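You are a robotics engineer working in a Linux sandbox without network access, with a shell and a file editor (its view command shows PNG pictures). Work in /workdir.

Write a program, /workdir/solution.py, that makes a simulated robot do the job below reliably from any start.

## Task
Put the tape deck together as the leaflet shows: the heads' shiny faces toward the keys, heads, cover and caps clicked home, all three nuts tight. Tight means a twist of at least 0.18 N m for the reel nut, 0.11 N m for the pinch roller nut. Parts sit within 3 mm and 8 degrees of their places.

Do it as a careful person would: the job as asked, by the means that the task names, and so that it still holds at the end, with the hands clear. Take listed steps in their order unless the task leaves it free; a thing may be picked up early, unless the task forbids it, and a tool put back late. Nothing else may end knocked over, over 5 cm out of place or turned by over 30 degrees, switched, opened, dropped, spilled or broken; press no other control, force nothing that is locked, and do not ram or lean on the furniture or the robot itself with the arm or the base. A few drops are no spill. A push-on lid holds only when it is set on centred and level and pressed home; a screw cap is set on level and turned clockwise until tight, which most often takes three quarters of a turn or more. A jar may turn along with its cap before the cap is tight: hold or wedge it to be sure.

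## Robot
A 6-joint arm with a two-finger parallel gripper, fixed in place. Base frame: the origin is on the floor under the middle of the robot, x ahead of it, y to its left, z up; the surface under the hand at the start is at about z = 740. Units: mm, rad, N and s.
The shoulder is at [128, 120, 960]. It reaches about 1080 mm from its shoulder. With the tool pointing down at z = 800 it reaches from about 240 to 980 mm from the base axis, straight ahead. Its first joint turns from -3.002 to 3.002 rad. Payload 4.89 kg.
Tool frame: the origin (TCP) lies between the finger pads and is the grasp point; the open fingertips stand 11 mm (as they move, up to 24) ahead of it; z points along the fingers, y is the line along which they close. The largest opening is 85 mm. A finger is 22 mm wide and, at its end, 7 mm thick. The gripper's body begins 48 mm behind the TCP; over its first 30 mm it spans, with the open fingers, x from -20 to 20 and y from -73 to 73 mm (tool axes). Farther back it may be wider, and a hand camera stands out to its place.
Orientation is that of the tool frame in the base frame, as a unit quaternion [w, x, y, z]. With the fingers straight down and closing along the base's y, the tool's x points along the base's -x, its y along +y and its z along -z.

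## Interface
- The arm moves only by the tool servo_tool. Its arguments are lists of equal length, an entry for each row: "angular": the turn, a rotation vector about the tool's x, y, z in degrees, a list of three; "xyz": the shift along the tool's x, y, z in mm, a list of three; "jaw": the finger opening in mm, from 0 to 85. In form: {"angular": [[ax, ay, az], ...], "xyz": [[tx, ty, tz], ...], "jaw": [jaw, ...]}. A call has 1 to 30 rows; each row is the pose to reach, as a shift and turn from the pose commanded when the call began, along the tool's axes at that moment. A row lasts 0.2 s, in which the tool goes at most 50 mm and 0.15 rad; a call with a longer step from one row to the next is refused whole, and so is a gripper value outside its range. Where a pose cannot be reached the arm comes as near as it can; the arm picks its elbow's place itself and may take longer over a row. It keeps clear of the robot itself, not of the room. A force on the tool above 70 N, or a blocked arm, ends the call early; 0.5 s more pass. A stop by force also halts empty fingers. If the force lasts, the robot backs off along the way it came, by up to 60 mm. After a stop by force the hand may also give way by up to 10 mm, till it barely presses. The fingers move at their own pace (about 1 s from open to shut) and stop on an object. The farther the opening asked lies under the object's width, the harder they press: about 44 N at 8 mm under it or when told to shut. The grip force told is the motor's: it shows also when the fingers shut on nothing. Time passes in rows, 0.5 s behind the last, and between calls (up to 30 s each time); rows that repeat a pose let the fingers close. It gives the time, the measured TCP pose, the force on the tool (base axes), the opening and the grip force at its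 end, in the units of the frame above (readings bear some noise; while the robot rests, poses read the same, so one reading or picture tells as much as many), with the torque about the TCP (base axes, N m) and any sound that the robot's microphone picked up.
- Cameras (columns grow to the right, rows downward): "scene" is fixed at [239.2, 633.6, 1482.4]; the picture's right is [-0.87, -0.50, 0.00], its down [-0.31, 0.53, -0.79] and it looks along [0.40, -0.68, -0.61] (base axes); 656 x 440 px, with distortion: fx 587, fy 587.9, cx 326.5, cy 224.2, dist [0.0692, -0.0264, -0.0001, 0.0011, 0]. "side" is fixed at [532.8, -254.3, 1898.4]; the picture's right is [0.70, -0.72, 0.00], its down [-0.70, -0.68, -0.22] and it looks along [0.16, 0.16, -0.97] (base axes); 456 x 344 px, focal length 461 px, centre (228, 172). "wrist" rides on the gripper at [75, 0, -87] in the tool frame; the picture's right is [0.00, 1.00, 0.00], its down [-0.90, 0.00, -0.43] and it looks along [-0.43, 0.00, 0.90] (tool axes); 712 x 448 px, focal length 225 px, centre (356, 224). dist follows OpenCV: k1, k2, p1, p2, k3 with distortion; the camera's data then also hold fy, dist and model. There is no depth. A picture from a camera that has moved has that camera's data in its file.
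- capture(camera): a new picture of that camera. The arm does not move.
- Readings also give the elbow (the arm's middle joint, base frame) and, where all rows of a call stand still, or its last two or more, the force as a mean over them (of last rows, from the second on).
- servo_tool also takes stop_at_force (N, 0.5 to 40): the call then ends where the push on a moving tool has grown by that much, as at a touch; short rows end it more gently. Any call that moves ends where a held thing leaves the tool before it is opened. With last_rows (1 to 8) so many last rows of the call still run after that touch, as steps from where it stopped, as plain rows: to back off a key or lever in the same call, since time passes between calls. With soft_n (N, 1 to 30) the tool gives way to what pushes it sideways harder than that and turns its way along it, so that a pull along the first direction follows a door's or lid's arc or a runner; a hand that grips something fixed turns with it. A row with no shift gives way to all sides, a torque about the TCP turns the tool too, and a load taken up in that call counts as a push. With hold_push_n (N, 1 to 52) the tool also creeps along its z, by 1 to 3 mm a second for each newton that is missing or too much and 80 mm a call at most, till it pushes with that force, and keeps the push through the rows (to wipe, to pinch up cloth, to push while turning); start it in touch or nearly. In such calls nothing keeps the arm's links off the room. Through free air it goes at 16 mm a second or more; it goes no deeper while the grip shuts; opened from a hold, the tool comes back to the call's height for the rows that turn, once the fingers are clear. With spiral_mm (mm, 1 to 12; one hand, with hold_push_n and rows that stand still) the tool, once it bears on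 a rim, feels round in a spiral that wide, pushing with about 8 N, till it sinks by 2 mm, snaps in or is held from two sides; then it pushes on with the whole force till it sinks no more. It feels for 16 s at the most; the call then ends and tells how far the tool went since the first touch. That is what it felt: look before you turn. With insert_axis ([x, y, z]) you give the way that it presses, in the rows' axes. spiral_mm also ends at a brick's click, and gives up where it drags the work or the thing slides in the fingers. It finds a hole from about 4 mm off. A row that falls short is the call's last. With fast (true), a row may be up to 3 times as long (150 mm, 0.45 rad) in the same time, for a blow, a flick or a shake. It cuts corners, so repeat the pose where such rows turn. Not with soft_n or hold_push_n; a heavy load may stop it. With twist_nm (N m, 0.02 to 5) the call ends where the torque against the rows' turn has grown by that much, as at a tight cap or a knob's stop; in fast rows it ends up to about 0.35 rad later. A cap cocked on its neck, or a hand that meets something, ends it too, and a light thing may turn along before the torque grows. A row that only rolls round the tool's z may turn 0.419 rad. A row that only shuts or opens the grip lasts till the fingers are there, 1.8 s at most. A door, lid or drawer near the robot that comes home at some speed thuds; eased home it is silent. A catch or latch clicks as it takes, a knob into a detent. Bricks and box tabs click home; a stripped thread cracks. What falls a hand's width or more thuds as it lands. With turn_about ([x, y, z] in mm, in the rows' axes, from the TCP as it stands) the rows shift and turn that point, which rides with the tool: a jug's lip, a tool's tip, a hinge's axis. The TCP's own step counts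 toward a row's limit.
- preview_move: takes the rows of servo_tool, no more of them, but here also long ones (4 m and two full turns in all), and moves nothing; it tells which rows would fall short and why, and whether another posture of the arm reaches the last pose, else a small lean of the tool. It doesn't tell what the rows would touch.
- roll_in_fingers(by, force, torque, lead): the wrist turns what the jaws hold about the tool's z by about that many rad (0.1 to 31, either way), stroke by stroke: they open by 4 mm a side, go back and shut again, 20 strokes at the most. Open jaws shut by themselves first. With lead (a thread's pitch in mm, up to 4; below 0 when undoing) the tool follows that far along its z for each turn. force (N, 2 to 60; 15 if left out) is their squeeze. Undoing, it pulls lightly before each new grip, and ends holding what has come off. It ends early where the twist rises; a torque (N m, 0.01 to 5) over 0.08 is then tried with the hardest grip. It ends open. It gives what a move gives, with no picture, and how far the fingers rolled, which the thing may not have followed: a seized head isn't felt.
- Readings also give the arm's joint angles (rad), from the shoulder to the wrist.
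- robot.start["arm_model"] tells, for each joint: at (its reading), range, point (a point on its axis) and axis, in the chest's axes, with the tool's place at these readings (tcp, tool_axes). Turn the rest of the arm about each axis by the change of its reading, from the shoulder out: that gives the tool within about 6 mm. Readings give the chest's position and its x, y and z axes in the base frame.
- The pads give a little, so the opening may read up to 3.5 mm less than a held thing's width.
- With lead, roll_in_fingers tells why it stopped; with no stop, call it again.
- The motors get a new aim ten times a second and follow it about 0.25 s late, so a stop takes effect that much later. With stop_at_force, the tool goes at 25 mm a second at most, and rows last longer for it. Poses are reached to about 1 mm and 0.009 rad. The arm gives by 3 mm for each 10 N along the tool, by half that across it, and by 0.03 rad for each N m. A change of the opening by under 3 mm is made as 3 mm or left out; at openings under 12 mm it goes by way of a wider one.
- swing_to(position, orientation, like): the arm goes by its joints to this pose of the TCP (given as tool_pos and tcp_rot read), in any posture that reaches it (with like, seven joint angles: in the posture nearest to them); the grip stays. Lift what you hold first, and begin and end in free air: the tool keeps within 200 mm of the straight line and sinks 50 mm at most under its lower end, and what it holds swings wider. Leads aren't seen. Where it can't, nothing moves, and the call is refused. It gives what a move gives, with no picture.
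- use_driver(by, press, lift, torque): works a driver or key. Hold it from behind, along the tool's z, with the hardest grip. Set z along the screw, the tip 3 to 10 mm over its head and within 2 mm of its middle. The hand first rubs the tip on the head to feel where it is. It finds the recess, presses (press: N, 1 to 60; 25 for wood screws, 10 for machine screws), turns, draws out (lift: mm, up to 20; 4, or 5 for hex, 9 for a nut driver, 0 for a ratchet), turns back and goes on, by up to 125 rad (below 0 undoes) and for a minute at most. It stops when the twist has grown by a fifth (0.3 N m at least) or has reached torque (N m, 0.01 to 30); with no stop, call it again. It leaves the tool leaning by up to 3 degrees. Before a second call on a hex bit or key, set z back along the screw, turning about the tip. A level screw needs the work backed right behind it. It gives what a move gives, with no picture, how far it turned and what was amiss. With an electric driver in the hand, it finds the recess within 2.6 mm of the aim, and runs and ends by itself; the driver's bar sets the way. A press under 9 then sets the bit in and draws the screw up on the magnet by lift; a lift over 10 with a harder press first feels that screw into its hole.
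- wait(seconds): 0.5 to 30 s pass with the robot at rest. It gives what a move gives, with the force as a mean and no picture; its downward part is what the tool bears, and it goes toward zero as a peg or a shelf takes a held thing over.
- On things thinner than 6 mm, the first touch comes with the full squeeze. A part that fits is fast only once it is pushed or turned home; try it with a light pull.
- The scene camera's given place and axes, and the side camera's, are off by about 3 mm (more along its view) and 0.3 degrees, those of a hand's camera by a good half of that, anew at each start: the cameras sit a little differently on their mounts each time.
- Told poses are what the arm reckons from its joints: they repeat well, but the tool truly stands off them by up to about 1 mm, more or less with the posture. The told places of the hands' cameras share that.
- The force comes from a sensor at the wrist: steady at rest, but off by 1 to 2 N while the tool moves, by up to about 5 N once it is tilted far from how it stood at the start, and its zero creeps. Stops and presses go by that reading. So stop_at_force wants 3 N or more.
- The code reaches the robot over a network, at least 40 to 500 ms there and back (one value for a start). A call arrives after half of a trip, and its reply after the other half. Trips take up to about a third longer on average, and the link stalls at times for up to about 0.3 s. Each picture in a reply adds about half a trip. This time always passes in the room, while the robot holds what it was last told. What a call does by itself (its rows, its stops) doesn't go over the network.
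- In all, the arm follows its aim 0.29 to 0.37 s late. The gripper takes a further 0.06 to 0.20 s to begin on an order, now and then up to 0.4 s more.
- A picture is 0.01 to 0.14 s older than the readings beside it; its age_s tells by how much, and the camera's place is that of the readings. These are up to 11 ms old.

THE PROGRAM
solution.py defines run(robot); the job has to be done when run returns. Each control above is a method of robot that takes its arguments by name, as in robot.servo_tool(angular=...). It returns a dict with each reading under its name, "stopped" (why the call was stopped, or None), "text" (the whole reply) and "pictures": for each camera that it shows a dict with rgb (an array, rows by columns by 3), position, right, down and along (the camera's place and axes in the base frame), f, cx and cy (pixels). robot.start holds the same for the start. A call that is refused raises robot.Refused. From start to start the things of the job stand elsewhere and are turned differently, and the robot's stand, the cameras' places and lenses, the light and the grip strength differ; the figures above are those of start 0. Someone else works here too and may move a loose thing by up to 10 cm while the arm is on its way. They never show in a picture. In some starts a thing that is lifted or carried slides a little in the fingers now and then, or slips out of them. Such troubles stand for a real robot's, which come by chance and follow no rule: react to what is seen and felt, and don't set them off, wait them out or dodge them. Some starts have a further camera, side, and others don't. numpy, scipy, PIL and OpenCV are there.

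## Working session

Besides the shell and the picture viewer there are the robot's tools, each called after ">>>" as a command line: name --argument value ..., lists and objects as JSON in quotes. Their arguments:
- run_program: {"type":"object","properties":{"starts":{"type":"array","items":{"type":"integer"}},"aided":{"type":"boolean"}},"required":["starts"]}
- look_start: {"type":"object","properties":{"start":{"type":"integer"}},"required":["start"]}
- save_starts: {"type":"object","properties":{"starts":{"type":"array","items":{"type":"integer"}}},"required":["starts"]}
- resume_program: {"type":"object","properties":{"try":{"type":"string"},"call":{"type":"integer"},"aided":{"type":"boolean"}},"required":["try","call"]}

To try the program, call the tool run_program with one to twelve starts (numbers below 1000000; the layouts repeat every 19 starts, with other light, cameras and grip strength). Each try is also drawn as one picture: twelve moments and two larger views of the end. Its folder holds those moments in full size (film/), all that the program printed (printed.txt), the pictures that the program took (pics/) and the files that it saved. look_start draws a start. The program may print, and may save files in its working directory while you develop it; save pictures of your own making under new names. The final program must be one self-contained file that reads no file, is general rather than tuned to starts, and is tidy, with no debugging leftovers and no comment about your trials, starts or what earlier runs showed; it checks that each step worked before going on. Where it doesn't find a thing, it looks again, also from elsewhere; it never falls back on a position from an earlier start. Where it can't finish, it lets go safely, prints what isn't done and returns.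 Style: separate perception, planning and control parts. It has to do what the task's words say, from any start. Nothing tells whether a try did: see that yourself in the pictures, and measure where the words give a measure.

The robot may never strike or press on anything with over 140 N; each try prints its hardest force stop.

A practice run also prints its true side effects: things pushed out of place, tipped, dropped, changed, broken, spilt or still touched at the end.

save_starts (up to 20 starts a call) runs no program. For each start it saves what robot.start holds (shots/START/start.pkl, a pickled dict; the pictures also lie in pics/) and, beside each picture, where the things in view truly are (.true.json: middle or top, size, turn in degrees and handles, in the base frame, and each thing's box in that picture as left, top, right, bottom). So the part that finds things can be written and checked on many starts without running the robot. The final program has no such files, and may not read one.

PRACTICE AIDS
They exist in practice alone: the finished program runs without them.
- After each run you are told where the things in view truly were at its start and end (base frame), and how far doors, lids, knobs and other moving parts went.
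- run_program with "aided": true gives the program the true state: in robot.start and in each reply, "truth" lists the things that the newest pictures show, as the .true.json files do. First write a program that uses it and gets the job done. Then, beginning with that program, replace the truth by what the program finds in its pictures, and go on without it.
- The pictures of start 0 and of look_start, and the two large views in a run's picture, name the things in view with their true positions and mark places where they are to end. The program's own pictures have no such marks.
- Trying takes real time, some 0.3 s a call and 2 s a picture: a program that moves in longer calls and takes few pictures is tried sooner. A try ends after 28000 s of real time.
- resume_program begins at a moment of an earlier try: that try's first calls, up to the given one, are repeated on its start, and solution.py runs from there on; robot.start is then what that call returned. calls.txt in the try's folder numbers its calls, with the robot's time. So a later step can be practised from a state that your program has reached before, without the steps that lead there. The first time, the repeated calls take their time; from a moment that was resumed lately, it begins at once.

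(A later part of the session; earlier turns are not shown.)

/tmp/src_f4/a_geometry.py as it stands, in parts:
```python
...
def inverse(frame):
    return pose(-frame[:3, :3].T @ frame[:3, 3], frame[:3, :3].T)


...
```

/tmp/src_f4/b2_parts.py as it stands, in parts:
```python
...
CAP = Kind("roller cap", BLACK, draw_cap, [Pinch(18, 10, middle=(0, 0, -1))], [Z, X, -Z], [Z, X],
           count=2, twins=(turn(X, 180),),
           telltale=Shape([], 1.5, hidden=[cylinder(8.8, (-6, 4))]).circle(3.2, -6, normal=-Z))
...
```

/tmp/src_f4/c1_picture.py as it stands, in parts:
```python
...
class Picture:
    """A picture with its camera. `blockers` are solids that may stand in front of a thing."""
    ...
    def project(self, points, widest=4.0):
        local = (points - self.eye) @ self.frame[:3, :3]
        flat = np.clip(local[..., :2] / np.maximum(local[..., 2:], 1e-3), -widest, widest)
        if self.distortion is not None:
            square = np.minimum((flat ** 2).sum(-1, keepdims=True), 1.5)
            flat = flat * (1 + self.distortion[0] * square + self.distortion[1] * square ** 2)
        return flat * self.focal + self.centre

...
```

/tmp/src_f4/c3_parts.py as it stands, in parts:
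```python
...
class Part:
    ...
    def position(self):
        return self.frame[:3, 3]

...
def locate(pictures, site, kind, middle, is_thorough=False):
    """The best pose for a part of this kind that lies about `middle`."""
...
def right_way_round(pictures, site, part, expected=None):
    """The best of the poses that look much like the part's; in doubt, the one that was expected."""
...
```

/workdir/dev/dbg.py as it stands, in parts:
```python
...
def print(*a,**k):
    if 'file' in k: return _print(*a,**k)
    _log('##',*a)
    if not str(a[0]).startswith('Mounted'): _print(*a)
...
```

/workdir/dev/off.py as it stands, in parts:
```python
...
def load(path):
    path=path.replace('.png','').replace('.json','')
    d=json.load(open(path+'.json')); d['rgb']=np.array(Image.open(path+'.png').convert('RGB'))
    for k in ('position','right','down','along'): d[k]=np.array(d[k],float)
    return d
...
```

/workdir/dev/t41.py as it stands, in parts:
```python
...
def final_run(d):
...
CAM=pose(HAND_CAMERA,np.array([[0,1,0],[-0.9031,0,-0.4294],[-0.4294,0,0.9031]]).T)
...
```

View /workdir/runs/028_start1024/film.png

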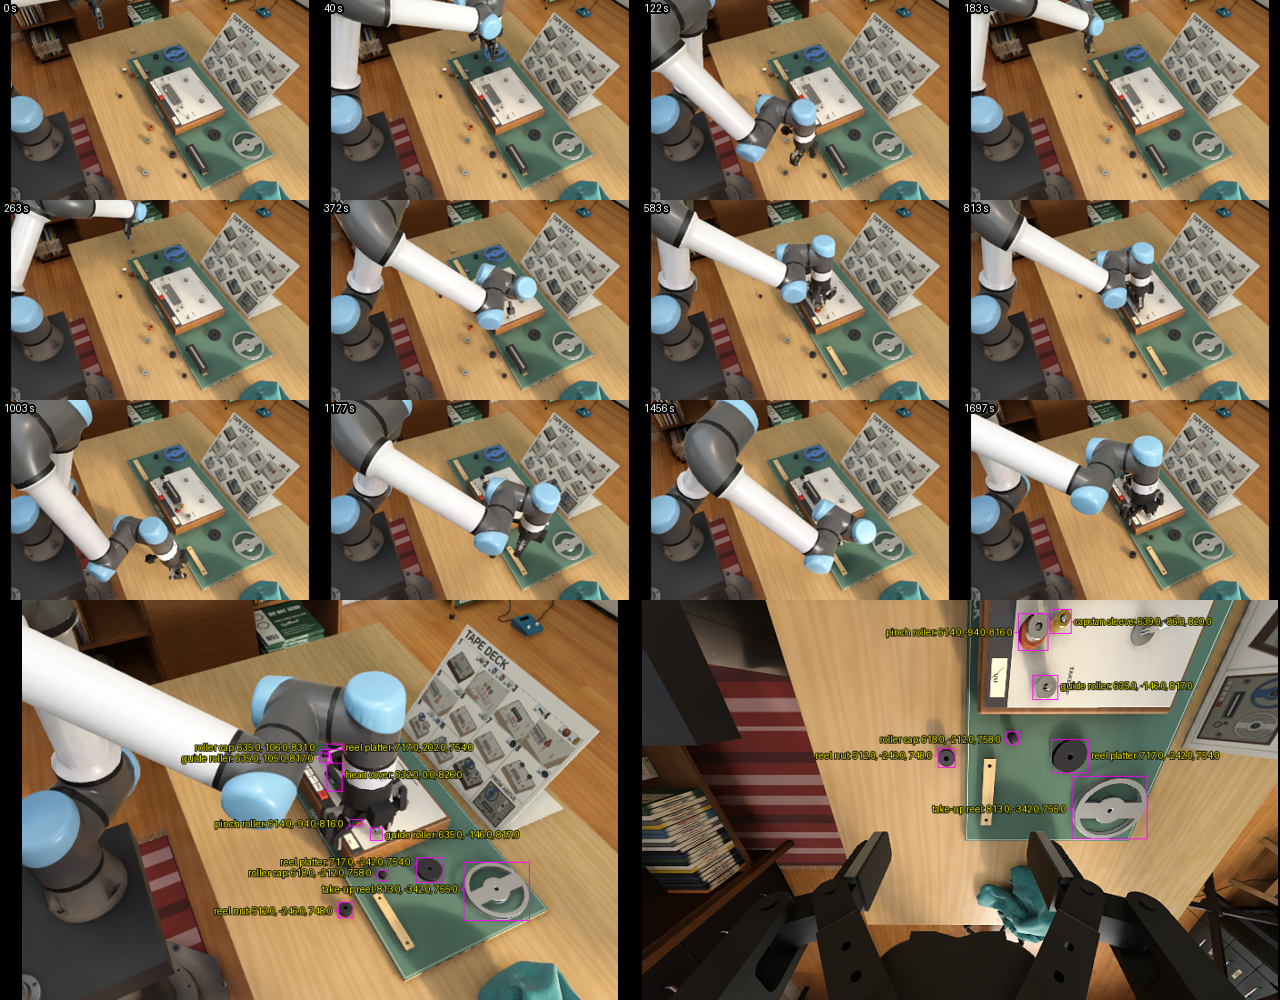

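```bash
cd /workdir; cat src/d2_moves.py
```

```text
APPROACH = 32.0           # the straight way along the fingers, to a part and away from it
SNUG, ROOMY = 6.0, 13.0   # how much wider than a part the fingers open
LEAST_CONTACT = 4.0
LEEWAY = 3.5              # how far above the ground a part may be let go
HOVER = 22.0              # the height from which a part is lowered onto the ground
DRAG_LENGTH = 40.0
REGRIP_COST = 3.0         # on the scale on which a plain, roomy grip costs about 2


class Grips:
    """All the ways to hold a kind of part, as tool poses in the part's frame."""

    def __init__(self, kind):
        self.kind = kind
        rows = [row for pinch in kind.pinches for sign in (1, -1) for angle in range(0, 360, 5)
                for row in self.at_angle(pinch, sign * pinch.across, angle)]
        self.holds, self.widths, self.costs = [np.array(column) for column in zip(*rows)]
        self.slants = np.degrees(np.arccos(np.clip(-self.holds[:, 2, 2], -1, 1)))
        self.is_axial = (self.slants < 1) & (np.abs(self.holds[:, :2, 3]).max(1) < 0.01)

    @staticmethod
    def at_angle(pinch, across, angle):
        """Pose, width and cost of the grips with one direction of the fingers: the less contact, the dearer."""
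        forward = moved(turn(across, angle), -pinch.along)
        rotation = np.stack([np.cross(across, forward), across, forward], 1)
        sideways, _, ahead = pinch.along @ rotation
        line, tip = spaced(-pinch.length / 2, pinch.length / 2, 0.25), finger_length(pinch.width)
        for side in (0, -3, 3):
            for depth in np.arange(-6, 7, 1.0):
                contact = ((np.abs(line * sideways - side) < 9) & (line * ahead < depth - 2 * abs(sideways))).sum() / 4
                if contact >= LEAST_CONTACT:
                    yield (pose(pinch.middle + rotation @ [side, 0, depth - tip], rotation), pinch.width,
                           14 / min(contact, 12) + 0.15 * abs(side) + pinch.cost)

    @lru_cache(None)
    def stances(self, up):
        """When `up` points up: each grip's cost by the hand's lean, and the hand's height over the part's foot."""
        upward = np.array(up) @ self.holds[:, :3, :3]
        lean = np.degrees(np.arccos(np.clip(-upward[:, 2], -1, 1)))
        sideways = np.degrees(np.arcsin(upward[:, 1] / 1.01))
        room = self.holds[:, :3, 3] @ up - (self.kind.rough.corners @ up).min()
        usable = lean <= STEEPEST
        for width in np.unique(self.widths):
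            corners = np.r_[hand_shape(round(width + SNUG)).corners, CAMERA_HOUSING.corners]
            which = usable & (self.widths == width)
            room[which] += (upward[which] @ corners.T).min(1)
        return np.where(usable, (lean / 28) ** 2 + (sideways / 20) ** 2, np.inf), room

    def likeness(self, frame, tools):
        """For each grip on a part at `frame`, how many of the tool poses it resembles."""
        count = np.zeros(len(self.holds))
        for tool in tools:
            hold = inverse(frame) @ tool
            count += ((np.linalg.norm(self.holds[:, :3, 3] - hold[:3, 3], axis=1) < 20)
                      & ((self.holds[:, :3, :3] * hold[:3, :3]).sum((1, 2)) > 2.7))
        return count

    @lru_cache(None)
    def fits_round(self, index):
        """Whether the open hand stays clear of the part itself."""
        points = moved(self.holds[index], hand_points(round(self.widths[index] + SNUG))[0])
        return min(solid.distance(points).min() for solid in self.kind.rough.solids) > 1


grips_of = lru_cache(None)(Grips)


def working_gap(space, tool, width, enough=6.0):
    """The least room that the hand has while it takes or leaves a part at this pose."""
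    gap = enough
    for spot, opening in ((tool, width + SNUG), (tool, width), (tool @ shift(z=-APPROACH), width + SNUG),
                          (raised(tool, 25), width)):
        gap = min(gap, space.hand_gap(spot, opening, enough=enough))
        if gap < -2:
            break
    return gap


def widest_opening(space, tool, width):
    """How far the fingers can open round a part here, to allow for an error in its place."""
    for opening in np.arange(width + ROOMY, width + SNUG, -2.0):
        if min(space.hand_gap(tool @ shift(z=-back), opening, enough=2) for back in (0, APPROACH / 2)) > 0.5:
            return opening
    return width + SNUG


class Station:
    """A pose of a part at which the hand is to take it or leave it; it may be let go up to `leeway` higher."""

    def __init__(self, space, kind, frame, seat=None, surcharge=0.0, leeway=0.0):
        self.space, self.grips, self.frame, self.seat = space, grips_of(kind), frame, seat
        costs, room = self.grips.stances(tuple(np.round(frame[2, :3], 3)))
        self.drops = np.clip(1.6 - room, 0, leeway)
        self.estimates = np.where(room + self.drops > 0.6, costs + surcharge + 0.7 * self.drops, np.inf)
        if seat is not None and seat.twist:
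            self.estimates[~self.grips.is_axial] = np.inf
        elif seat is not None:
            self.estimates += np.maximum(self.grips.slants - 42, 0) ** 2 / 40
        self.known = {}

    def gap(self, index):
        tool, width = raised(self.frame @ self.grips.holds[index], self.drops[index]), self.grips.widths[index]
        if not reachable(tool, 8):
            return -np.inf
        if self.seat is not None and self.seat.clicks:
            tool = raised(tool, 2 - self.drops[index])   # the last bit can be pressed from above
        return working_gap(self.space, tool, width)

    def cost(self, index):
        if index not in self.known:
            gap, width = self.gap(index), self.grips.widths[index]
            self.known[index] = self.estimates[index] + 4 * math.exp(-gap / 1.6) if gap > 0 else np.inf
            if gap > 0 and self.seat is None:
                opening = widest_opening(self.space, self.frame @ self.grips.holds[index], width)
                self.known[index] += 0.15 * (width + ROOMY - opening)
        return self.known[index]


@dataclass(eq=False)
class Move:
    """One pick and place: to a seat, or to a free place on the way there."""
    start: Station
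    end: Station
    hold: np.ndarray   # the tool's pose in the part's frame
    width: float
    cost: float


def cheapest(stations, index, limit):
    """The station where a grip costs least, and that cost, if it is below `limit`."""
    best = None
    for station in sorted(stations, key=lambda station: station.estimates[index]):
        if station.estimates[index] + 0.5 >= limit:
            break
        if station.cost(index) < limit:
            best, limit = station, station.cost(index)
    return best, limit


def best_move(starts, ends, slack=0.3, most_trials=1500, limit=np.inf):
    """The cheapest move from one of the starts to one of the ends, give or take `slack`, below `limit`."""
    if not ends:
        return None
    grips = starts[0].grips
    at_start, at_end = [np.min([station.estimates for station in stations], 0) for stations in (starts, ends)]
    bounds, best, limit = grips.costs + at_start + at_end, None, min(limit, 1e3)
    for index in np.argsort(bounds)[:most_trials]:
        if bounds[index] >= limit:
            break
        start, taking = cheapest(starts, index, limit - grips.costs[index] - at_end[index])
        if start is not None and grips.fits_round(index):
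            end, leaving = cheapest(ends, index, limit - grips.costs[index] - taking)
            if end is not None:
                best = Move(start, end, grips.holds[index], grips.widths[index], grips.costs[index] + taking + leaving)
                limit = best.cost - slack
    return best


def look_alikes(kind, frame):
    """The poses that leave a part just as it is; for a round one, the first has its y axis level."""
    if not kind.period:
        frame = frame @ turn(Z, heading(frame[2, :2]) if abs(frame[2, 2]) < 0.999 else 0)
    return [frame @ turn(Z, angle) for angle in np.arange(0, 360, kind.period or 15)]


def free_places(bench, part, count=2):
    """Level places with room all round, within easy reach and not far from the part."""
    site, kind = bench.site, part.kind
    points = site.grounded(moved(site.deck, grid(np.arange(-480, 441, 20), np.arange(-330, 181, 20)).reshape(-1, 3)))
    ring = offsets_around(kind.radius + 18, (kind.radius + 18) / 3)
    is_level = (site.height(points[:, None] + ring) == points[:, 2:]).all(1) & (points[:, 2] <= MAT_HEIGHT + 0.1)
    is_inside = WORK_AREA.at(site.deck).local(points)[:, 1] > kind.radius + 35 - WORK_AREA.half[1]
    points = points[is_level & is_inside]
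    solids = [solid for solid in bench.space(part).solids if solid is not site.mat]
    room = np.min([solid.distance(points + 10 * Z) + (40 if solid in site.strips else 0) for solid in solids], 0)
    stretch_out = np.linalg.norm(points[:, :2] - SHOULDER[:2], axis=1)
    scores = (np.minimum(room - kind.radius, 100) - 0.06 * np.linalg.norm(points - part.position, axis=1)
              - 0.4 * np.maximum(np.abs(stretch_out - 540) - 110, 0))
    scores[room < kind.radius + 12] = -np.inf
    places = []
    while len(places) < count and np.isfinite(scores).any():
        places.append(points[scores.argmax()])
        scores[np.linalg.norm(points - places[-1], axis=1) < 150] = -np.inf
    return places


def stages(bench, part, ups=None):
    """Poses in which the part can be set down safely, or with one of `ups` pointing up."""
    frames = []
    for place in free_places(bench, part):
        for up in ups or part.kind.stands:
            height = -(part.kind.rough.corners @ up).min()
            frames += [pose(place + height * Z) @ turn(Z, yaw) @ aligning(up, Z) for yaw in range(0, 360, 30)]
    return frames


def releases(space, kind, frame, surcharge=0.0):
    """Where a part can be let go so as to settle in a pose: a squat round one also rights itself from a tilt."""
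    stations = [Station(space, kind, frame, surcharge=surcharge, leeway=LEEWAY)]
    if kind.twins and not kind.period:
        for sign in (1, -1):
            tilted = frame @ turn(Y, sign * (25 if frame[2, 2] > 0.9 else 10))
            dip = moved(frame, kind.points)[:, 2].min() - moved(tilted, kind.points)[:, 2].min()
            stations.append(Station(space, kind, raised(tilted, dip), surcharge=surcharge + 2, leeway=LEEWAY))
    return stations


def lies_true(part):
    """Whether its tilt is known well enough to take it straight to its seat."""
    return not part.leans and (part.kind.period > 0 or part.frame[2, 2] > 0.99)


def plan_move(bench, part, seat=None):
    """The next move toward the seat, by way of regrips where they pay; without a seat, out of the way."""
    space, kind = bench.space(part), part.kind

    def takings(frames):
        return [Station(space, kind, frame, surcharge=3 * grips_of(kind).likeness(frame, bench.failed_grips))
                for frame in frames]

    starts = takings(look_alikes(kind, part.frame))
    if seat is None:
        return best_move(starts, [end for frame in stages(bench, part) for end in releases(space, kind, frame)])
    ends = [Station(space, kind, frame, seat, leeway=2 * seat.clicks)
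            for frame in look_alikes(kind, bench.site.deck @ seat.frame)]
    best = best_move(starts, ends) if lies_true(part) else None
    least = min(np.min(end.estimates + end.grips.costs) for end in ends) + (7 if kind.period == 360 else 2)
    waiting = None
    while ends and (best is None or best.cost > least + REGRIP_COST + 2):
        waiting = takings(stages(bench, part)) if waiting is None else waiting
        onward = [(stage, best_move([stage], ends, slack=1.0, most_trials=60)) for stage in waiting]
        least = min((step.cost + REGRIP_COST for _, step in onward if step), default=np.inf)
        onward = [(stage, step if step and step.cost < least + 3 else None) for stage, step in onward]
        ends = [end for stage, step in onward if step
                for end in releases(space, kind, stage.frame, step.cost + REGRIP_COST)]
        waiting = [stage for stage, step in onward if step is None]
        best = best_move(starts, ends, limit=best.cost if best else np.inf) or best
        least += 2
    return best


def plan_clearing(bench, part):
    """A neighbour that keeps the hand from a part, with the move that takes it away; or None."""
    others = sorted(bench.parts(part), key=lambda other: np.linalg.norm(other.position - part.position))
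    near = [other for other in others if other in bench.loose
            and np.linalg.norm(other.position - part.position) < other.kind.radius + 110]
    for count, other in enumerate(near, 1):
        space = bench.space(part, *near[:count])
        starts = [Station(space, part.kind, frame) for frame in look_alikes(part.kind, part.frame)]
        if best_move(starts, starts[:1] + [Station(space, part.kind, frame) for frame in stages(bench, part)], 9):
            move = plan_move(bench, other)
            if move is not None:
                return other, move
    return None


@dataclass(eq=False)
class Drag:
    """Shut fingers bear on a part with the tool at `tool`, and draw it along `way`."""
    tool: np.ndarray
    way: np.ndarray


def plan_drag(bench, part):
    """How to draw a part out of a tight place, to where it has most room; or None."""
    space, points = bench.space(part), moved(part.frame, part.kind.points)
    walls = [solid for solid in space.solids if solid.corners[:, 2].max() > points[:, 2].min() + 4]
    top, area = [*part.position[:2], points[:, 2].max()], WORK_AREA.at(bench.site.deck)

    def room(way):
        return min(wall.distance(points + way).min() for wall in walls)

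    for way in sorted((DRAG_LENGTH * turn(Z, angle)[:3, 0] for angle in range(0, 360, 30)), key=room, reverse=True):
        is_open = all(room(share * way) > min(room(0), 2) - 1 for share in (0.25, 0.5, 0.75, 1))
        if is_open and area.distance(part.position + way * 1.5) <= area.distance(part.position) + 1:
            for lean in (0, 12, 24, 36):
                tools = [pose(top) @ turn(cross(Z, way), lean) @ tool_down(yaw) @ shift(z=-finger_length(0))
                         for yaw in heading(way) + np.array([0, 180, 90, -90])]
                for tool in tools:
                    if reachable(tool, 8) and min(space.hand_gap(pose(s * way) @ tool, 0) for s in (0, 0.5, 1)) > 1:
                        return Drag(tool, way)
    return None


def plan_resting(bench, part, hold, width, tool):
    """The best pose in which to let go of a part that is in the hand, which now stands at `tool`."""
    space, load = bench.space(part), moved(inverse(hold), part.kind.points)
    as_it_hangs = -hold[:3, 2]
    for ups, drops in ((part.kind.stands, (0, 3)), (part.kind.rests, (0, 3, 6)), ([as_it_hangs], (0, 3, 6, 10))):
        frames = sorted(stages(bench, part, ups), key=lambda frame: round(lean_of(frame @ hold) / 5))
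        for frame in [raised(frame, drop) for drop in drops for frame in frames]:
            if (reachable(frame @ hold, 8) and working_gap(space, frame @ hold, width) > 0
                    and space.route(tool, raised(frame @ hold, HOVER), width, load)):
                return frame
    return None


def plan_strokes(space, kind, frame):
    """For a nut whose seat is at `frame`: the tool's pose where a stroke begins, and how far it may turn."""
    width = kind.pinches[0].width
    tool = placed(tool_down(), moved(frame, [0, 0, finger_length(width) - 2]))
    tools = [posture_of(tool).unrolled @ turn(Z, roll) for roll in range(-160, 161, 5)]
    is_clear = [space.hand_gap(tool, width + 11, enough=2) > 1.5 for tool in tools]
    spans = [5 * min(len(list(takewhile(bool, is_clear[i:]))) - 1, 32) for i in range(len(tools))]
    best = max(range(len(tools)), key=lambda i: spans[i] - 0.01 * abs(5 * i + spans[i] / 2 - 160))
    if spans[best] < 20:
        raise Trouble(f"there is no room to turn the {kind.name}")
    return tools[best], spans[best]


def most_urgent(bench, seats):
    """Of a step's open seats, the one to work on: a hand that leans with a head should do so over empty seats."""
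    def rank(seat):
        parts = bench.of_kind(seat.kind)
        if any(bench.site.height(part.position[None])[0] > MAT_HEIGHT + 50 for part in parts):
            return -200   # it lies on the deck, in the way of the others
        if seat.kind.period != 360 or not parts:
            return 0
        up = parts[0].frame[2, :3]
        return -100 if abs(up[0]) < 0.7 else np.sign(up[0]) * (seat.frame[0, 3] - HEAD_PLATE.frame[0, 3])

    return min(seats, key=rank)
```

```bash
cd /workdir; cat src/e3_fitter.py; ls runs/028_start1024/pics | tail -5; cat dev/t49.py
```

```text
class Mishap(Exception):
    """The part is not where it was meant to be; `near` is where to look for it."""

    def __init__(self, what, near=None):
        super().__init__(what)
        self.near = near


CLICK_FORCES = (15.0, 26.0, 36.0)   # by steps, so that the push does not overshoot
THREAD_PITCH, MOST_TURNS = 1.0, 9
LEAST_THREAD = 2.0                  # a nut that is the right way up stops higher than this above its seat


class Fitter:
    """Takes parts, sets them down and makes them fast."""

    def __init__(self, arm, scout):
        self.arm, self.scout, self.bench = arm, scout, scout.bench
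        self.part = None   # the part in the fingers
        self.hold, self.width = None, 0.0

    def check_grip(self):
        if not self.width - 4 < self.arm.gap < self.width + 2.5:
            kind, near = self.part.kind, moved(self.arm.tool, inverse(self.hold)[:3, 3])
            self.part = None
            raise Mishap(f"the {kind.name} left the fingers", near)

    def take(self, part, move):
        arm, tool = self.arm, move.start.frame @ move.hold
        ready = tool @ shift(z=-APPROACH)
        if not arm.travel(self.bench.space(), ready, widest_opening(move.start.space, tool, move.width)):
            self.bench.failed_grips.append(tool)
            raise Mishap(f"the way to the {part.kind.name} was blocked")
        if not self.scout.is_still_there(part):
            raise Mishap(f"the {part.kind.name} has moved")
        arm.follow([tool], step=5, stop_at_force=8)
        if arm.distance_to(tool) < 2.5:
            opening = arm.opening
            arm.set_fingers(0)
            if move.width - 4 < arm.gap < move.width + 2.5:
                slide = (inverse(tool) @ arm.tool)[:3, 3] * [1, 0, 1]
                self.part, self.hold, self.width = part, move.hold @ pose(slide), move.width
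                self.bench.forget(part)
                arm.follow([raised(arm.tool, 25)], step=12)
                self.check_grip()
                return
            if arm.gap < 4:
                self.bench.empty_places.append(part.position)
            arm.set_fingers(max(opening, arm.gap + SNUG))
        arm.follow([ready], step=12)
        self.bench.failed_grips.append(tool)
        raise Mishap(f"the fingers did not get hold of the {part.kind.name}")

    def drag(self, part, plan):
        """Draw a part along the ground with a light push on its top, and see where it has come to lie."""
        arm = self.arm
        if not arm.travel(self.bench.space(), raised(plan.tool, 15), 0):
            raise Mishap(f"the way to the {part.kind.name} was blocked")
        arm.follow([raised(plan.tool, -6)], step=1.8, stop_at_force=3)
        arm.push(4, stretch(arm.tool, pose(plan.way) @ arm.tool, 1.5))
        arm.follow([raised(arm.tool, 40)], step=8)
        part.frame = pose(plan.way) @ part.frame
        self.scout.look_again(part)

    def carry(self, frame):
        """Bring the held part to a pose."""
        load = moved(inverse(self.hold), self.part.kind.points)
        arrived = self.arm.carry(self.bench.space(), frame @ self.hold, load)
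        self.check_grip()
        if not arrived:
            raise Mishap(f"the {self.part.kind.name} could not be carried there")

    def hover(self, frame, height):
        """Stop above a pose, and make up for any slide of the part in the fingers."""
        self.carry(raised(frame, height))
        before, self.hold = self.hold, self.scout.held(self.part, self.hold)
        if self.hold is not before:
            if working_gap(self.bench.space(), raised(frame @ self.hold, 2), self.width) < -2:
                raise Mishap(f"the {self.part.kind.name} slid too far in the fingers")
            self.arm.follow([raised(frame @ self.hold, height)], step=10)
            self.check_grip()

    def height_over(self, frame):
        return (self.arm.tool @ inverse(self.hold))[2, 3] - frame[2, 3]

    def lower(self, frame, force=4):
        """Go down till the part touches or is a little below the pose; tells how far above it is left."""
        self.arm.follow([raised(frame @ self.hold, -1.5)], step=1.8, stop_at_force=force)
        self.check_grip()
        return self.height_over(frame)

    def let_go(self):
        self.arm.set_fingers(self.width + SNUG)
        self.part = None
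        self.arm.follow([self.arm.tool @ shift(z=-APPROACH)], step=12)

    def set_down(self, frame, slack=9.0):
        """Lay the held part on free ground, which it may meet up to `slack` early, and see how it has come to lie."""
        part = Part(self.part.kind, frame)
        self.hover(frame, HOVER)
        if self.lower(frame) > slack:
            self.arm.follow([raised(self.arm.tool, 25)], step=12)
            self.bench.clutter.append(Spot(frame[:3, 3] + offsets_around(part.kind.radius + 15, 4)))
            raise Mishap(f"something lies where the {part.kind.name} was to be set down")
        self.let_go()
        self.bench.loose.append(part)
        self.scout.look_again(part)

    def put_aside(self):
        """Get rid of the held part at any free place."""
        frame = plan_resting(self.bench, self.part, self.hold, self.width, self.arm.tool)
        if frame is None:
            raise Mishap(f"there is no free place for the {self.part.kind.name}")
        self.set_down(frame, HOVER)

    def lay_down(self):
        """Lower the held part onto whatever is under it and let go; tells where that was."""
        self.arm.follow([raised(self.arm.tool, TABLE_HEIGHT - self.arm.tool[2, 3])], step=4, stop_at_force=4)
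        place = (self.arm.tool @ inverse(self.hold))[:3, 3]
        self.let_go()
        return place

    def insert(self, seat, frame):
        """Bring the held part onto its post or into its holes, feeling for them if it meets their rim."""
        for spiral in (2.5, 4):
            self.hover(frame, seat.travel + 9)
            height = self.lower(frame)
            if height > (seat.travel - 2.5 if seat.twist else 2.5 if seat.clicks else 1):
                self.arm.push(9, spiral_mm=spiral)
                self.check_grip()
                height = self.height_over(frame)
            if height < seat.travel - 2.5:
                return
            self.arm.follow([raised(self.arm.tool, 12)], step=6)
        raise Mishap(f"the {seat.name} would not go on")

    def fit(self, seat, frame):
        """Put the held part on its seat and make it fast; tells whether it clicked or came tight."""
        self.arm.sounds.clear()
        self.insert(seat, frame)
        rise = self.height_over(frame)
        if seat.twist and rise < LEAST_THREAD:
            self.hold = turn(X, 180) @ self.hold
            self.arm.follow([raised(self.arm.tool, seat.travel + 12)], step=6)
            self.check_grip()
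            raise Mishap(f"the {seat.name} slides past its thread, so it is upside down")
        self.bench.mounted[seat] = Part(seat.kind, frame)
        for force in CLICK_FORCES if lean_of(self.arm.tool) < 25 else CLICK_FORCES[:1]:
            if seat.clicks and not self.heard_click():
                self.arm.push(force)
        self.let_go()
        return self.tighten(seat, rise) if seat.twist else not seat.clicks or self.heard_click()

    def heard_click(self):
        return any(word in sound for sound in self.arm.sounds for word in ("snap", "click"))

    def press(self, seat):
        """Press a part home from above with shut fingers; tells whether it has clicked."""
        arm, space = self.arm, self.bench.space()
        top = moved(self.bench.site.deck @ seat.frame, [0, 0, seat.kind.rough.corners[:, 2].max() + finger_length(0)])
        tools = [placed(tool_down(heading(self.bench.site.deck[:3, 0]) + yaw), top) for yaw in (90, -90, 0, 180)]
        tool = min(filter(reachable, tools), key=lambda tool: abs(roll_of(tool)) // 150)
        if arm.travel(space, raised(tool, seat.travel + 10), 0):
            arm.follow([raised(tool, -2)], step=1.8, stop_at_force=5)
            for force in CLICK_FORCES:
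                arm.push(force)
            arm.follow([raised(arm.tool, 30)], step=12)
            arm.set_fingers(50)
        return self.heard_click()

    def tighten(self, seat, rise):
        """Run down a nut that stands `rise` above its seat; tells whether the twist rose to what is wanted."""
        arm, space = self.arm, self.bench.space(self.bench.mounted[seat])
        start, stroke = plan_strokes(space, seat.kind, self.bench.site.deck @ seat.frame)
        opening, is_tight = seat.kind.pinches[0].width + 10, False
        if not arm.travel(self.bench.space(), raised(start, rise + 25), opening):
            return False
        if arm.follow([raised(start, rise)], step=5, stop_at_force=8):
            for turned in np.arange(0, MOST_TURNS, stroke / 360):
                arm.follow([raised(start, max(0, rise - turned * THREAD_PITCH))])
                is_tight = arm.roll(stroke, seat.twist, THREAD_PITCH)
                if arm.stopped:
                    break
        arm.follow([raised(arm.tool, APPROACH)], step=12)
        return is_tight
821_wrist.png
823_wrist.json
823_wrist.png
825_wrist.json
825_wrist.png
exec(open('/workdir/dev/t41.py').read().split("if __name__")[0])
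d=glob.glob('/workdir/runs/'+sys.argv[1])[0]; fs=sorted(glob.glob(d+'/pics/*wrist.png'))[1:]
def toolof(f): return Picture(load(f)).told@inverse(CAM)
class FakeArm(Arm):
    def __init__(s):
        s.mount=np.eye(4); s.n=0; s.gap=85; s.tool=toolof(d+'/pics/000_wrist.png')
        class R: start={'pictures':{'scene':load(d+'/pics/000_scene.png')}}
        s.robot=R
    def travel(s,space,tool,opening): s.tool=tool; return True
    def look(s):
        t=toolof(fs[s.n]); e=np.linalg.norm(t[:3,3]-s.tool[:3,3])
        if e>6: print('   replay off',s.n,round(e))
        s.tool=t; s.n+=1
        return Picture(load(fs[s.n-1]),s.mount,[x.at(t) for x in hand_shape(85).solids])
sc=Scout(FakeArm())
_r=recognise
def recognise(pics,site,spot,kinds):
    ps=_r(pics,site,spot,kinds); print(sc.arm.n,spot.middle.round(),round(spot.radius),[(p.kind.name,p.position.round().tolist(),round(p.score),round(float(p.frame[2,2]),1)) for p in ps],flush=True); return ps
sc.set_up(); b=sc.bench
print('clutter',[(c.middle.round().tolist(),round(c.radius)) for c in b.clutter],'missing',[k.name for k in b.missing()],sc.arm.n)
pickle.dump((b.site.deck,b.site.white,sc.arm.mount,[(q.kind.name,q.frame,q.score,q.edges,q.colour,q.leans) for q in b.loose],[],[c.cells for c in b.clutter]),open('/tmp/state_'+sys.argv[1]+'.pkl','wb'))
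```

```bash
cd /workdir; cat > dev/t52.py <<'E'
exec(open('/workdir/dev/t41.py').read().split("if __name__")[0])
d='/workdir/runs/028_start1024'
fs=sorted(glob.glob(d+'/pics/*wrist.png'))
for f in fs[-135:]:
    t=Picture(load(f)).told@inverse(CAM)
    print(os.path.basename(f)[:3],t[:3,3].round(),t[:3,2].round(2),t[:3,1].round(2))
E
python3 dev/t52.py; ls runs/028_start1024/film; cat runs/028_start1024/pics/825_wrist.json
```

```text
466 [ 563. -317.  887.] [-0.1   0.02 -0.99] [ 0.19  0.98 -0.01]
468 [ 439. -458.  886.] [-0.04  0.1  -0.99] [0.95 0.33 0.  ]
470 [ 525. -531.  887.] [-0.03  0.09 -1.  ] [ 0.94  0.33 -0.  ]
472 [ 505. -617.  860.] [ 0.01 -0.   -1.  ] [0.87 0.5  0.01]
474 [ 655. -639.  860.] [-0.01 -0.   -1.  ] [ 0.87  0.5  -0.01]
476 [ 713. -498.  861.] [ 0.  0. -1.] [0.87 0.5  0.  ]
478 [ 767. -470.  860.] [ 0. -0. -1.] [0.87 0.5  0.  ]
480 [ 711. -611.  861.] [ 0. -0. -1.] [0.87 0.5  0.  ]
482 [ 558. -591.  860.] [ 0. -0. -1.] [0.87 0.5  0.  ]
484 [ 460. -445.  801.] [-0. -0. -1.] [ 0.87  0.5  -0.  ]
486 [ 566. -459.  799.] [-0.  0. -1.] [ 0.87  0.5  -0.  ]
488 [ 605. -361.  800.] [-0. -0. -1.] [ 0.87  0.5  -0.  ]
492 [ 509. -341.  791.] [ 0.18 -0.69 -0.7 ] [-0.97 -0.25 -0.  ]
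498 [ 506. -383.  792.] [-0.35 -0.   -0.94] [ 0. -1.  0.]
505 [ 466. -298.  803.] [ 0. -0. -1.] [ 0. -1.  0.]
507 [ 400. -382.  804.] [-0.  0. -1.] [-0. -1. -0.]
509 [ 465. -466.  803.] [-0.   -0.01 -1.  ] [-0.   -1.    0.01]
512 [ 496. -383.  800.] [ 0. -0. -1.] [-0.01  1.   -0.  ]
520 [ 745. -167.  896.] [-0.1  -0.01 -0.99] [-0.15  0.99  0.  ]
522 [ 640. -126.  897.] [-0.1  -0.02 -0.99] [-0.15  0.99 -0.01]
524 [ 572. -301.  895.] [-0.07  0.08 -0.99] [0.78 0.62 0.  ]
526 [ 678. -341.  896.] [-0.06  0.08 -0.99] [ 0.78  0.63 -0.  ]
528 [ 642. -287.  867.] [ 0.27  0.16 -0.95] [-0.5   0.86 -0.  ]
530 [ 673. -151.  867.] [ 0.26  0.16 -0.95] [-0.5   0.87  0.  ]
532 [ 540. -110.  866.] [ 0.27  0.16 -0.95] [-0.5   0.87 -0.  ]
540 [ 699. -256.  813.] [-0.  0. -1.] [ 1.  0. -0.]
542 [ 614. -323.  813.] [-0. -0. -1.] [ 1.  0. -0.]
544 [ 531. -256.  813.] [-0. -0. -1.] [ 1.  0. -0.]
546 [ 762. -187.  896.] [-0.1  -0.01 -0.99] [-0.13  0.99  0.  ]
548 [ 657. -143.  897.] [-0.11 -0.01 -0.99] [-0.14  0.99  0.  ]
551 [ 586. -317.  896.] [-0.06  0.09 -0.99] [0.79 0.61 0.  ]
553 [ 691. -360.  896.] [-0.07  0.08 -0.99] [ 0.79  0.61 -0.01]
555 [ 605. -289.  861.] [ 0.46  0.27 -0.85] [-0.5   0.86 -0.  ]
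557 [ 654. -163.  863.] [ 0.46  0.27 -0.85] [-0.5   0.86 -0.  ]
559 [ 521. -142.  862.] [ 0.46  0.27 -0.85] [-0.5   0.87  0.  ]
567 [ 698. -257.  813.] [-0. -0. -1.] [ 1.  0. -0.]
569 [ 613. -322.  813.] [-0. -0. -1.] [ 1.  0. -0.]
571 [ 530. -256.  812.] [-0. -0. -1.] [ 1.  0. -0.]
573 [ 761. -188.  895.] [-0.11 -0.01 -0.99] [-0.13  0.99  0.  ]
575 [ 656. -143.  896.] [-0.1  -0.02 -1.  ] [-0.14  0.99 -0.  ]
577 [ 585. -317.  895.] [-0.07  0.09 -0.99] [0.79 0.61 0.  ]
579 [ 691. -360.  896.] [-0.06  0.08 -1.  ] [ 0.79  0.61 -0.  ]
581 [ 641. -287.  866.] [ 0.27  0.15 -0.95] [-0.5   0.86 -0.01]
583 [ 672. -152.  867.] [ 0.27  0.15 -0.95] [-0.49  0.87  0.  ]
585 [ 539. -111.  867.] [ 0.27  0.16 -0.95] [-0.5   0.86  0.  ]
594 [ 530. -257.  813.] [-0. -0. -1.] [ 1.  0. -0.]
596 [ 614. -322.  813.] [ 0.  0. -1.] [ 1. -0.  0.]
598 [ 698. -257.  813.] [ 0.   -0.01 -1.  ] [ 1. -0.  0.]
600 [ 761. -187.  896.] [-0.11 -0.02 -0.99] [-0.14  0.99 -0.  ]
602 [ 656. -144.  896.] [-0.09 -0.01 -1.  ] [-0.14  0.99  0.  ]
604 [ 585. -317.  896.] [-0.07  0.08 -0.99] [ 0.79  0.61 -0.01]
606 [ 690. -359.  895.] [-0.07  0.08 -0.99] [ 0.79  0.62 -0.  ]
608 [ 642. -287.  867.] [ 0.28  0.15 -0.95] [-0.5   0.87 -0.  ]
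610 [ 673. -151.  867.] [ 0.27  0.16 -0.95] [-0.5   0.87  0.  ]
612 [ 540. -111.  866.] [ 0.27  0.16 -0.95] [-0.5   0.86 -0.  ]
621 [ 532. -257.  813.] [ 0. -0. -1.] [ 1. -0.  0.]
623 [ 616. -322.  812.] [-0. -0. -1.] [ 1. -0. -0.]
625 [ 699. -257.  813.] [-0. -0. -1.] [ 1. -0. -0.]
627 [ 761. -186.  896.] [-0.1  -0.01 -1.  ] [-0.14  0.99  0.  ]
629 [ 657. -143.  895.] [-0.1  -0.02 -1.  ] [-0.14  0.99 -0.  ]
631 [ 586. -317.  896.] [-0.07  0.08 -0.99] [ 0.79  0.61 -0.01]
633 [ 692. -359.  897.] [-0.06  0.08 -1.  ] [ 0.79  0.62 -0.  ]
635 [ 642. -287.  867.] [ 0.27  0.16 -0.95] [-0.5   0.87  0.  ]
637 [ 672. -152.  867.] [ 0.27  0.15 -0.95] [-0.5   0.87 -0.  ]
639 [ 539. -111.  867.] [ 0.27  0.15 -0.95] [-0.5   0.87 -0.  ]
647 [ 532. -258.  813.] [ 0.  0. -1.] [ 1. -0.  0.]
649 [ 616. -321.  812.] [-0.01 -0.   -1.  ] [ 1.   -0.   -0.01]
651 [ 699. -257.  813.] [-0.  0. -1.] [ 1.    0.01 -0.  ]
653 [ 762. -187.  897.] [-0.1  -0.02 -0.99] [-0.13  0.99 -0.  ]
655 [ 657. -143.  896.] [-0.1  -0.01 -0.99] [-0.14  0.99  0.  ]
657 [ 588. -318.  896.] [-0.07  0.09 -0.99] [0.79 0.61 0.  ]
660 [ 692. -358.  895.] [-0.06  0.07 -1.  ] [ 0.79  0.61 -0.  ]
662 [ 643. -288.  867.] [ 0.27  0.16 -0.95] [-0.5   0.86 -0.  ]
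664 [ 674. -152.  866.] [ 0.27  0.16 -0.95] [-0.5   0.87 -0.  ]
666 [ 542. -111.  867.] [ 0.27  0.16 -0.95] [-0.5   0.87  0.  ]
674 [ 531. -258.  813.] [ 0. -0. -1.] [1. 0. 0.]
676 [ 615. -322.  812.] [-0. -0. -1.] [ 1.  0. -0.]
678 [ 700. -258.  813.] [-0. -0. -1.] [ 1.  0. -0.]
680 [ 763. -187.  897.] [-0.1  -0.01 -0.99] [-0.13  0.99 -0.  ]
682 [ 657. -144.  896.] [-0.1  -0.01 -1.  ] [-0.13  0.99 -0.  ]
684 [ 587. -317.  897.] [-0.08  0.08 -0.99] [ 0.79  0.62 -0.01]
686 [ 692. -360.  896.] [-0.06  0.08 -0.99] [0.79 0.61 0.  ]
688 [ 641. -287.  866.] [ 0.27  0.15 -0.95] [-0.51  0.86 -0.01]
690 [ 672. -151.  867.] [ 0.27  0.16 -0.95] [-0.5   0.87  0.  ]
692 [ 540. -111.  866.] [ 0.27  0.16 -0.95] [-0.5   0.86 -0.  ]
701 [ 532. -258.  813.] [ 0. -0. -1.] [ 1. -0.  0.]
703 [ 616. -322.  812.] [ 0. -0. -1.] [1. 0. 0.]
705 [ 700. -258.  812.] [-0. -0. -1.] [ 1.  0. -0.]
707 [ 762. -186.  896.] [-0.1  -0.02 -0.99] [-0.14  0.99 -0.  ]
709 [ 658. -144.  896.] [-0.1  -0.02 -1.  ] [-0.13  0.99 -0.  ]
711 [ 588. -317.  896.] [-0.07  0.08 -0.99] [ 0.79  0.61 -0.  ]
713 [ 692. -360.  895.] [-0.07  0.08 -0.99] [ 0.79  0.62 -0.  ]
715 [ 642. -287.  866.] [ 0.27  0.15 -0.95] [-0.5   0.87 -0.  ]
717 [ 672. -151.  867.] [ 0.27  0.15 -0.95] [-0.5   0.86 -0.01]
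719 [ 539. -110.  867.] [ 0.27  0.16 -0.95] [-0.5   0.86  0.01]
727 [ 698. -256.  813.] [-0. -0. -1.] [ 1.  0. -0.]
729 [ 613. -322.  812.] [ 0.01 -0.   -1.  ] [ 1.   -0.    0.01]
731 [ 530. -256.  813.] [-0. -0. -1.] [ 1. -0. -0.]
733 [ 761. -186.  894.] [-0.11 -0.01 -0.99] [-0.14  0.99 -0.  ]
736 [ 656. -143.  897.] [-0.1  -0.02 -0.99] [-0.14  0.99 -0.  ]
738 [ 586. -318.  895.] [-0.07  0.09 -0.99] [0.79 0.62 0.  ]
740 [ 690. -360.  896.] [-0.07  0.08 -0.99] [ 0.79  0.61 -0.  ]
742 [ 604. -290.  862.] [ 0.47  0.26 -0.85] [-0.5   0.87 -0.01]
744 [ 653. -165.  863.] [ 0.46  0.27 -0.85] [-0.5   0.87  0.01]
746 [ 520. -145.  861.] [ 0.46  0.26 -0.85] [-0.5   0.87 -0.01]
754 [ 717. -254.  814.] [-0.  0. -1.] [ 1.  0. -0.]
756 [ 633. -320.  812.] [ 0. -0. -1.] [1. 0. 0.]
758 [ 550. -254.  814.] [ 0. -0. -1.] [1. 0. 0.]
760 [ 781. -183.  895.] [-0.11 -0.02 -0.99] [-0.15  0.99 -0.  ]
762 [ 674. -141.  895.] [-0.1  -0.02 -0.99] [-0.15  0.99 -0.  ]
764 [ 607. -316.  895.] [-0.07  0.09 -0.99] [0.78 0.63 0.  ]
766 [ 712. -356.  896.] [-0.06  0.08 -0.99] [0.78 0.63 0.  ]
768 [ 605. -289.  861.] [ 0.46  0.26 -0.85] [-0.5   0.87 -0.  ]
770 [ 653. -165.  862.] [ 0.46  0.27 -0.85] [-0.5   0.87  0.  ]
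772 [ 521. -146.  862.] [ 0.46  0.27 -0.84] [-0.5   0.86 -0.  ]
781 [ 717. -255.  813.] [-0. -0. -1.] [ 1. -0. -0.]
783 [ 633. -321.  813.] [ 0.   -0.01 -1.  ] [1.   0.01 0.  ]
785 [ 549. -254.  813.] [ 0. -0. -1.] [ 1. -0.  0.]
787 [ 780. -184.  895.] [-0.1  -0.01 -0.99] [-0.15  0.99  0.01]
789 [ 674. -141.  896.] [-0.1  -0.02 -0.99] [-0.15  0.99 -0.  ]
791 [ 606. -316.  896.] [-0.06  0.09 -0.99] [0.78 0.62 0.  ]
793 [ 711. -356.  895.] [-0.07  0.08 -0.99] [ 0.78  0.62 -0.  ]
795 [ 603. -293.  862.] [ 0.46  0.26 -0.85] [-0.5   0.87 -0.  ]
797 [ 651. -167.  862.] [ 0.46  0.27 -0.85] [-0.51  0.86  0.  ]
799 [ 520. -147.  862.] [ 0.46  0.27 -0.84] [-0.5   0.87  0.  ]
807 [ 718. -259.  812.] [ 0.01  0.   -1.  ] [ 1.   -0.01  0.01]
809 [ 634. -325.  812.] [ 0. -0. -1.] [1.   0.01 0.  ]
811 [ 551. -259.  813.] [-0.01 -0.   -1.  ] [ 1.   -0.   -0.01]
813 [ 780. -187.  895.] [-0.11 -0.01 -0.99] [-0.15  0.99  0.  ]
815 [ 675. -145.  895.] [-0.1  -0.02 -1.  ] [-0.15  0.99 -0.  ]
817 [ 607. -319.  895.] [-0.06  0.08 -0.99] [0.78 0.62 0.  ]
819 [ 712. -361.  895.] [-0.07  0.08 -0.99] [ 0.78  0.62 -0.  ]
821 [ 703. -242.  808.] [ 0.01 -0.01 -1.  ] [1.   0.   0.01]
823 [ 619. -307.  810.] [ 0. -0. -1.] [ 1. -0.  0.]
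825 [ 535. -241.  810.] [-0. -0. -1.] [ 1. -0. -0.]
00_0s.png
01_40s.png
02_122s.png
03_183s.png
04_263s.png
05_372s.png
06_583s.png
07_813s.png
08_1003s.png
09_1177s.png
10_1456s.png
11_1697s.png
{"position": [535.1, -166.2, 896.3], "right": [1.0, -0.0005, -0.0004], "down": [-0.0002, -0.9019, 0.432], "along": [-0.0006, -0.432, -0.9019], "f": 225.3, "cx": 356.0, "cy": 224.0, "age_s": 0.022}
```

```bash
cd /workdir; cat > dev/t53.py <<'E'
exec(open('/workdir/dev/t41.py').read().split("if __name__")[0])
site,pic=final_run('028_start1024')
print(site.deck[:3,3],site.deck[:3,0])
rows=[]
for ns in ((528,530,532),(555,557,559),(581,583,585),(715,717,719),(742,744,746),(768,770,772),(795,797,799),(821,823,825)):
    ps=[pic(n) for n in ns]
    p=right_way_round(ps,site,locate(ps,site,CAP,np.array([618,-212,749.]),True))
    print(ns,p.position.round(1),p.frame[:3,2].round(2),round(p.edges,2),p.leans)
    row=[]
    for q in ps:
        u,v=q.project(np.array([[618,-212,758.]]))[0].round().astype(int)
        im=np.pad(q.rgb,((60,60),(60,60),(0,0)))[v+15:v+105,u+15:u+105]
        row.append(cv2.resize(im,None,fx=2.2,fy=2.2,interpolation=cv2.INTER_CUBIC))
    rows.append(np.vstack(row))
cv2.imwrite('/tmp/v.png',np.hstack(rows)[...,::-1])
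E
python3 dev/t53.py; grep -n "def push" -A32 src/e1_arm.py; grep -n "def follow" -A32 src/e1_arm.py
```

```text
[684.97 -21.14 749.  ] [-0. -1.  0.]
(528, 530, 532) [ 616.4 -202.   759. ] [-0.17 -0.98 -0.01] 0.18 True
(555, 557, 559) [ 615.2 -202.   759.1] [-0.16 -0.96 -0.23] 0.21 True
(581, 583, 585) [ 615.6 -201.9  759.1] [-0.2  -0.98 -0.03] 0.19 True
(715, 717, 719) [ 616.8 -202.1  759.1] [-0.16 -0.99 -0.02] 0.18 True
(742, 744, 746) [ 611.9 -204.3  758.5] [-0.12 -0.97 -0.22] 0.28 True
(768, 770, 772) [ 613.2 -202.9  758.1] [ 0.21 -0.97 -0.1 ] 0.13 True
(795, 797, 799) [ 614.5 -201.8  757.8] [ 0.93 -0.36  0.  ] 0.18 False
(821, 823, 825) [ 618.2 -213.   757.8] [-0.84 -0.55 -0.  ] 0.46 False
76:    def push(self, force, rows=None, **options):
77-        """Bear straight down with a force, whichever way the hand leans; on the spot, or along the rows."""
78-        self.send(rows or [self.tool] * 8, hold_push_n=force, insert_axis=(-self.tool[2, :3]).tolist(), **options)
79-
80-    def roll(self, degrees, torque, lead):
81-        """Grip, turn and let go; tells whether the torque was reached."""
82-        self.note(self.robot.roll_in_fingers(by=math.radians(degrees), force=20, torque=torque, lead=lead))
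83-        return "torque asked" in (self.stopped or "")
84-
85-    def room_pictures(self):
86-        """New pictures from the cameras that do not ride on the hand."""
87-        names = [name for name in self.robot.start["pictures"] if name != "wrist"]
88-        return [Picture(self.robot.capture(camera=name)["pictures"][name]) for name in names]
89-
90-    def look(self):
91-        data = self.robot.capture(camera="wrist")["pictures"]["wrist"]
92-        hand = hand_shape(round(float(np.clip(self.gap, 0, WIDEST))))
93-        return Picture(data, self.mount, [solid.at(self.tool) for solid in hand.solids])
33:    def follow(self, corners, step=45.0, **options):
34-        """Go through the corner poses; tells whether the last one was reached."""
35-        rows, last = [], self.tool
36-        for corner in corners:
37-            if not np.allclose(corner, last, atol=1e-3):
38-                rows += ([last] if rows else []) + stretch(last, corner, step)
39-                last = corner
40-        rows = rows or [last]
41-        for first in range(0, len(rows), MOST_ROWS):
42-            self.send(rows[first:first + MOST_ROWS], **options)
43-            if self.stopped:
44-                return False
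45-        if not options and 2.5 < self.distance_to(last) < 10:
46-            self.send(stretch(self.tool, last))
47-        return self.distance_to(last) < 4
48-
49-    def distance_to(self, tool):
50-        return np.linalg.norm(self.tool[:3, 3] - tool[:3, 3])
51-
52-    def travel(self, space, tool, opening):
53-        """Go to a pose by a clear way, with empty fingers at a new opening; tells whether it was reached."""
54-        if abs(opening - self.opening) > 1:
55-            openings, start = np.linspace(self.gap, opening, 4), self.tool
56-            while min(space.hand_gap(start, width) for width in openings) < 5 and start[2, 3] < self.tool[2, 3] + 100:
57-                start = raised(start, 10)
58-            if start is not self.tool:
59-                self.follow([start])
60-            self.set_fingers(opening)
61-        corners = space.route(self.tool, tool, self.gap)
62-        return corners is not None and self.follow(corners)
63-
64-    def carry(self, space, tool, load):
65-        """The same with a load, which stays low for as long as it can."""
```

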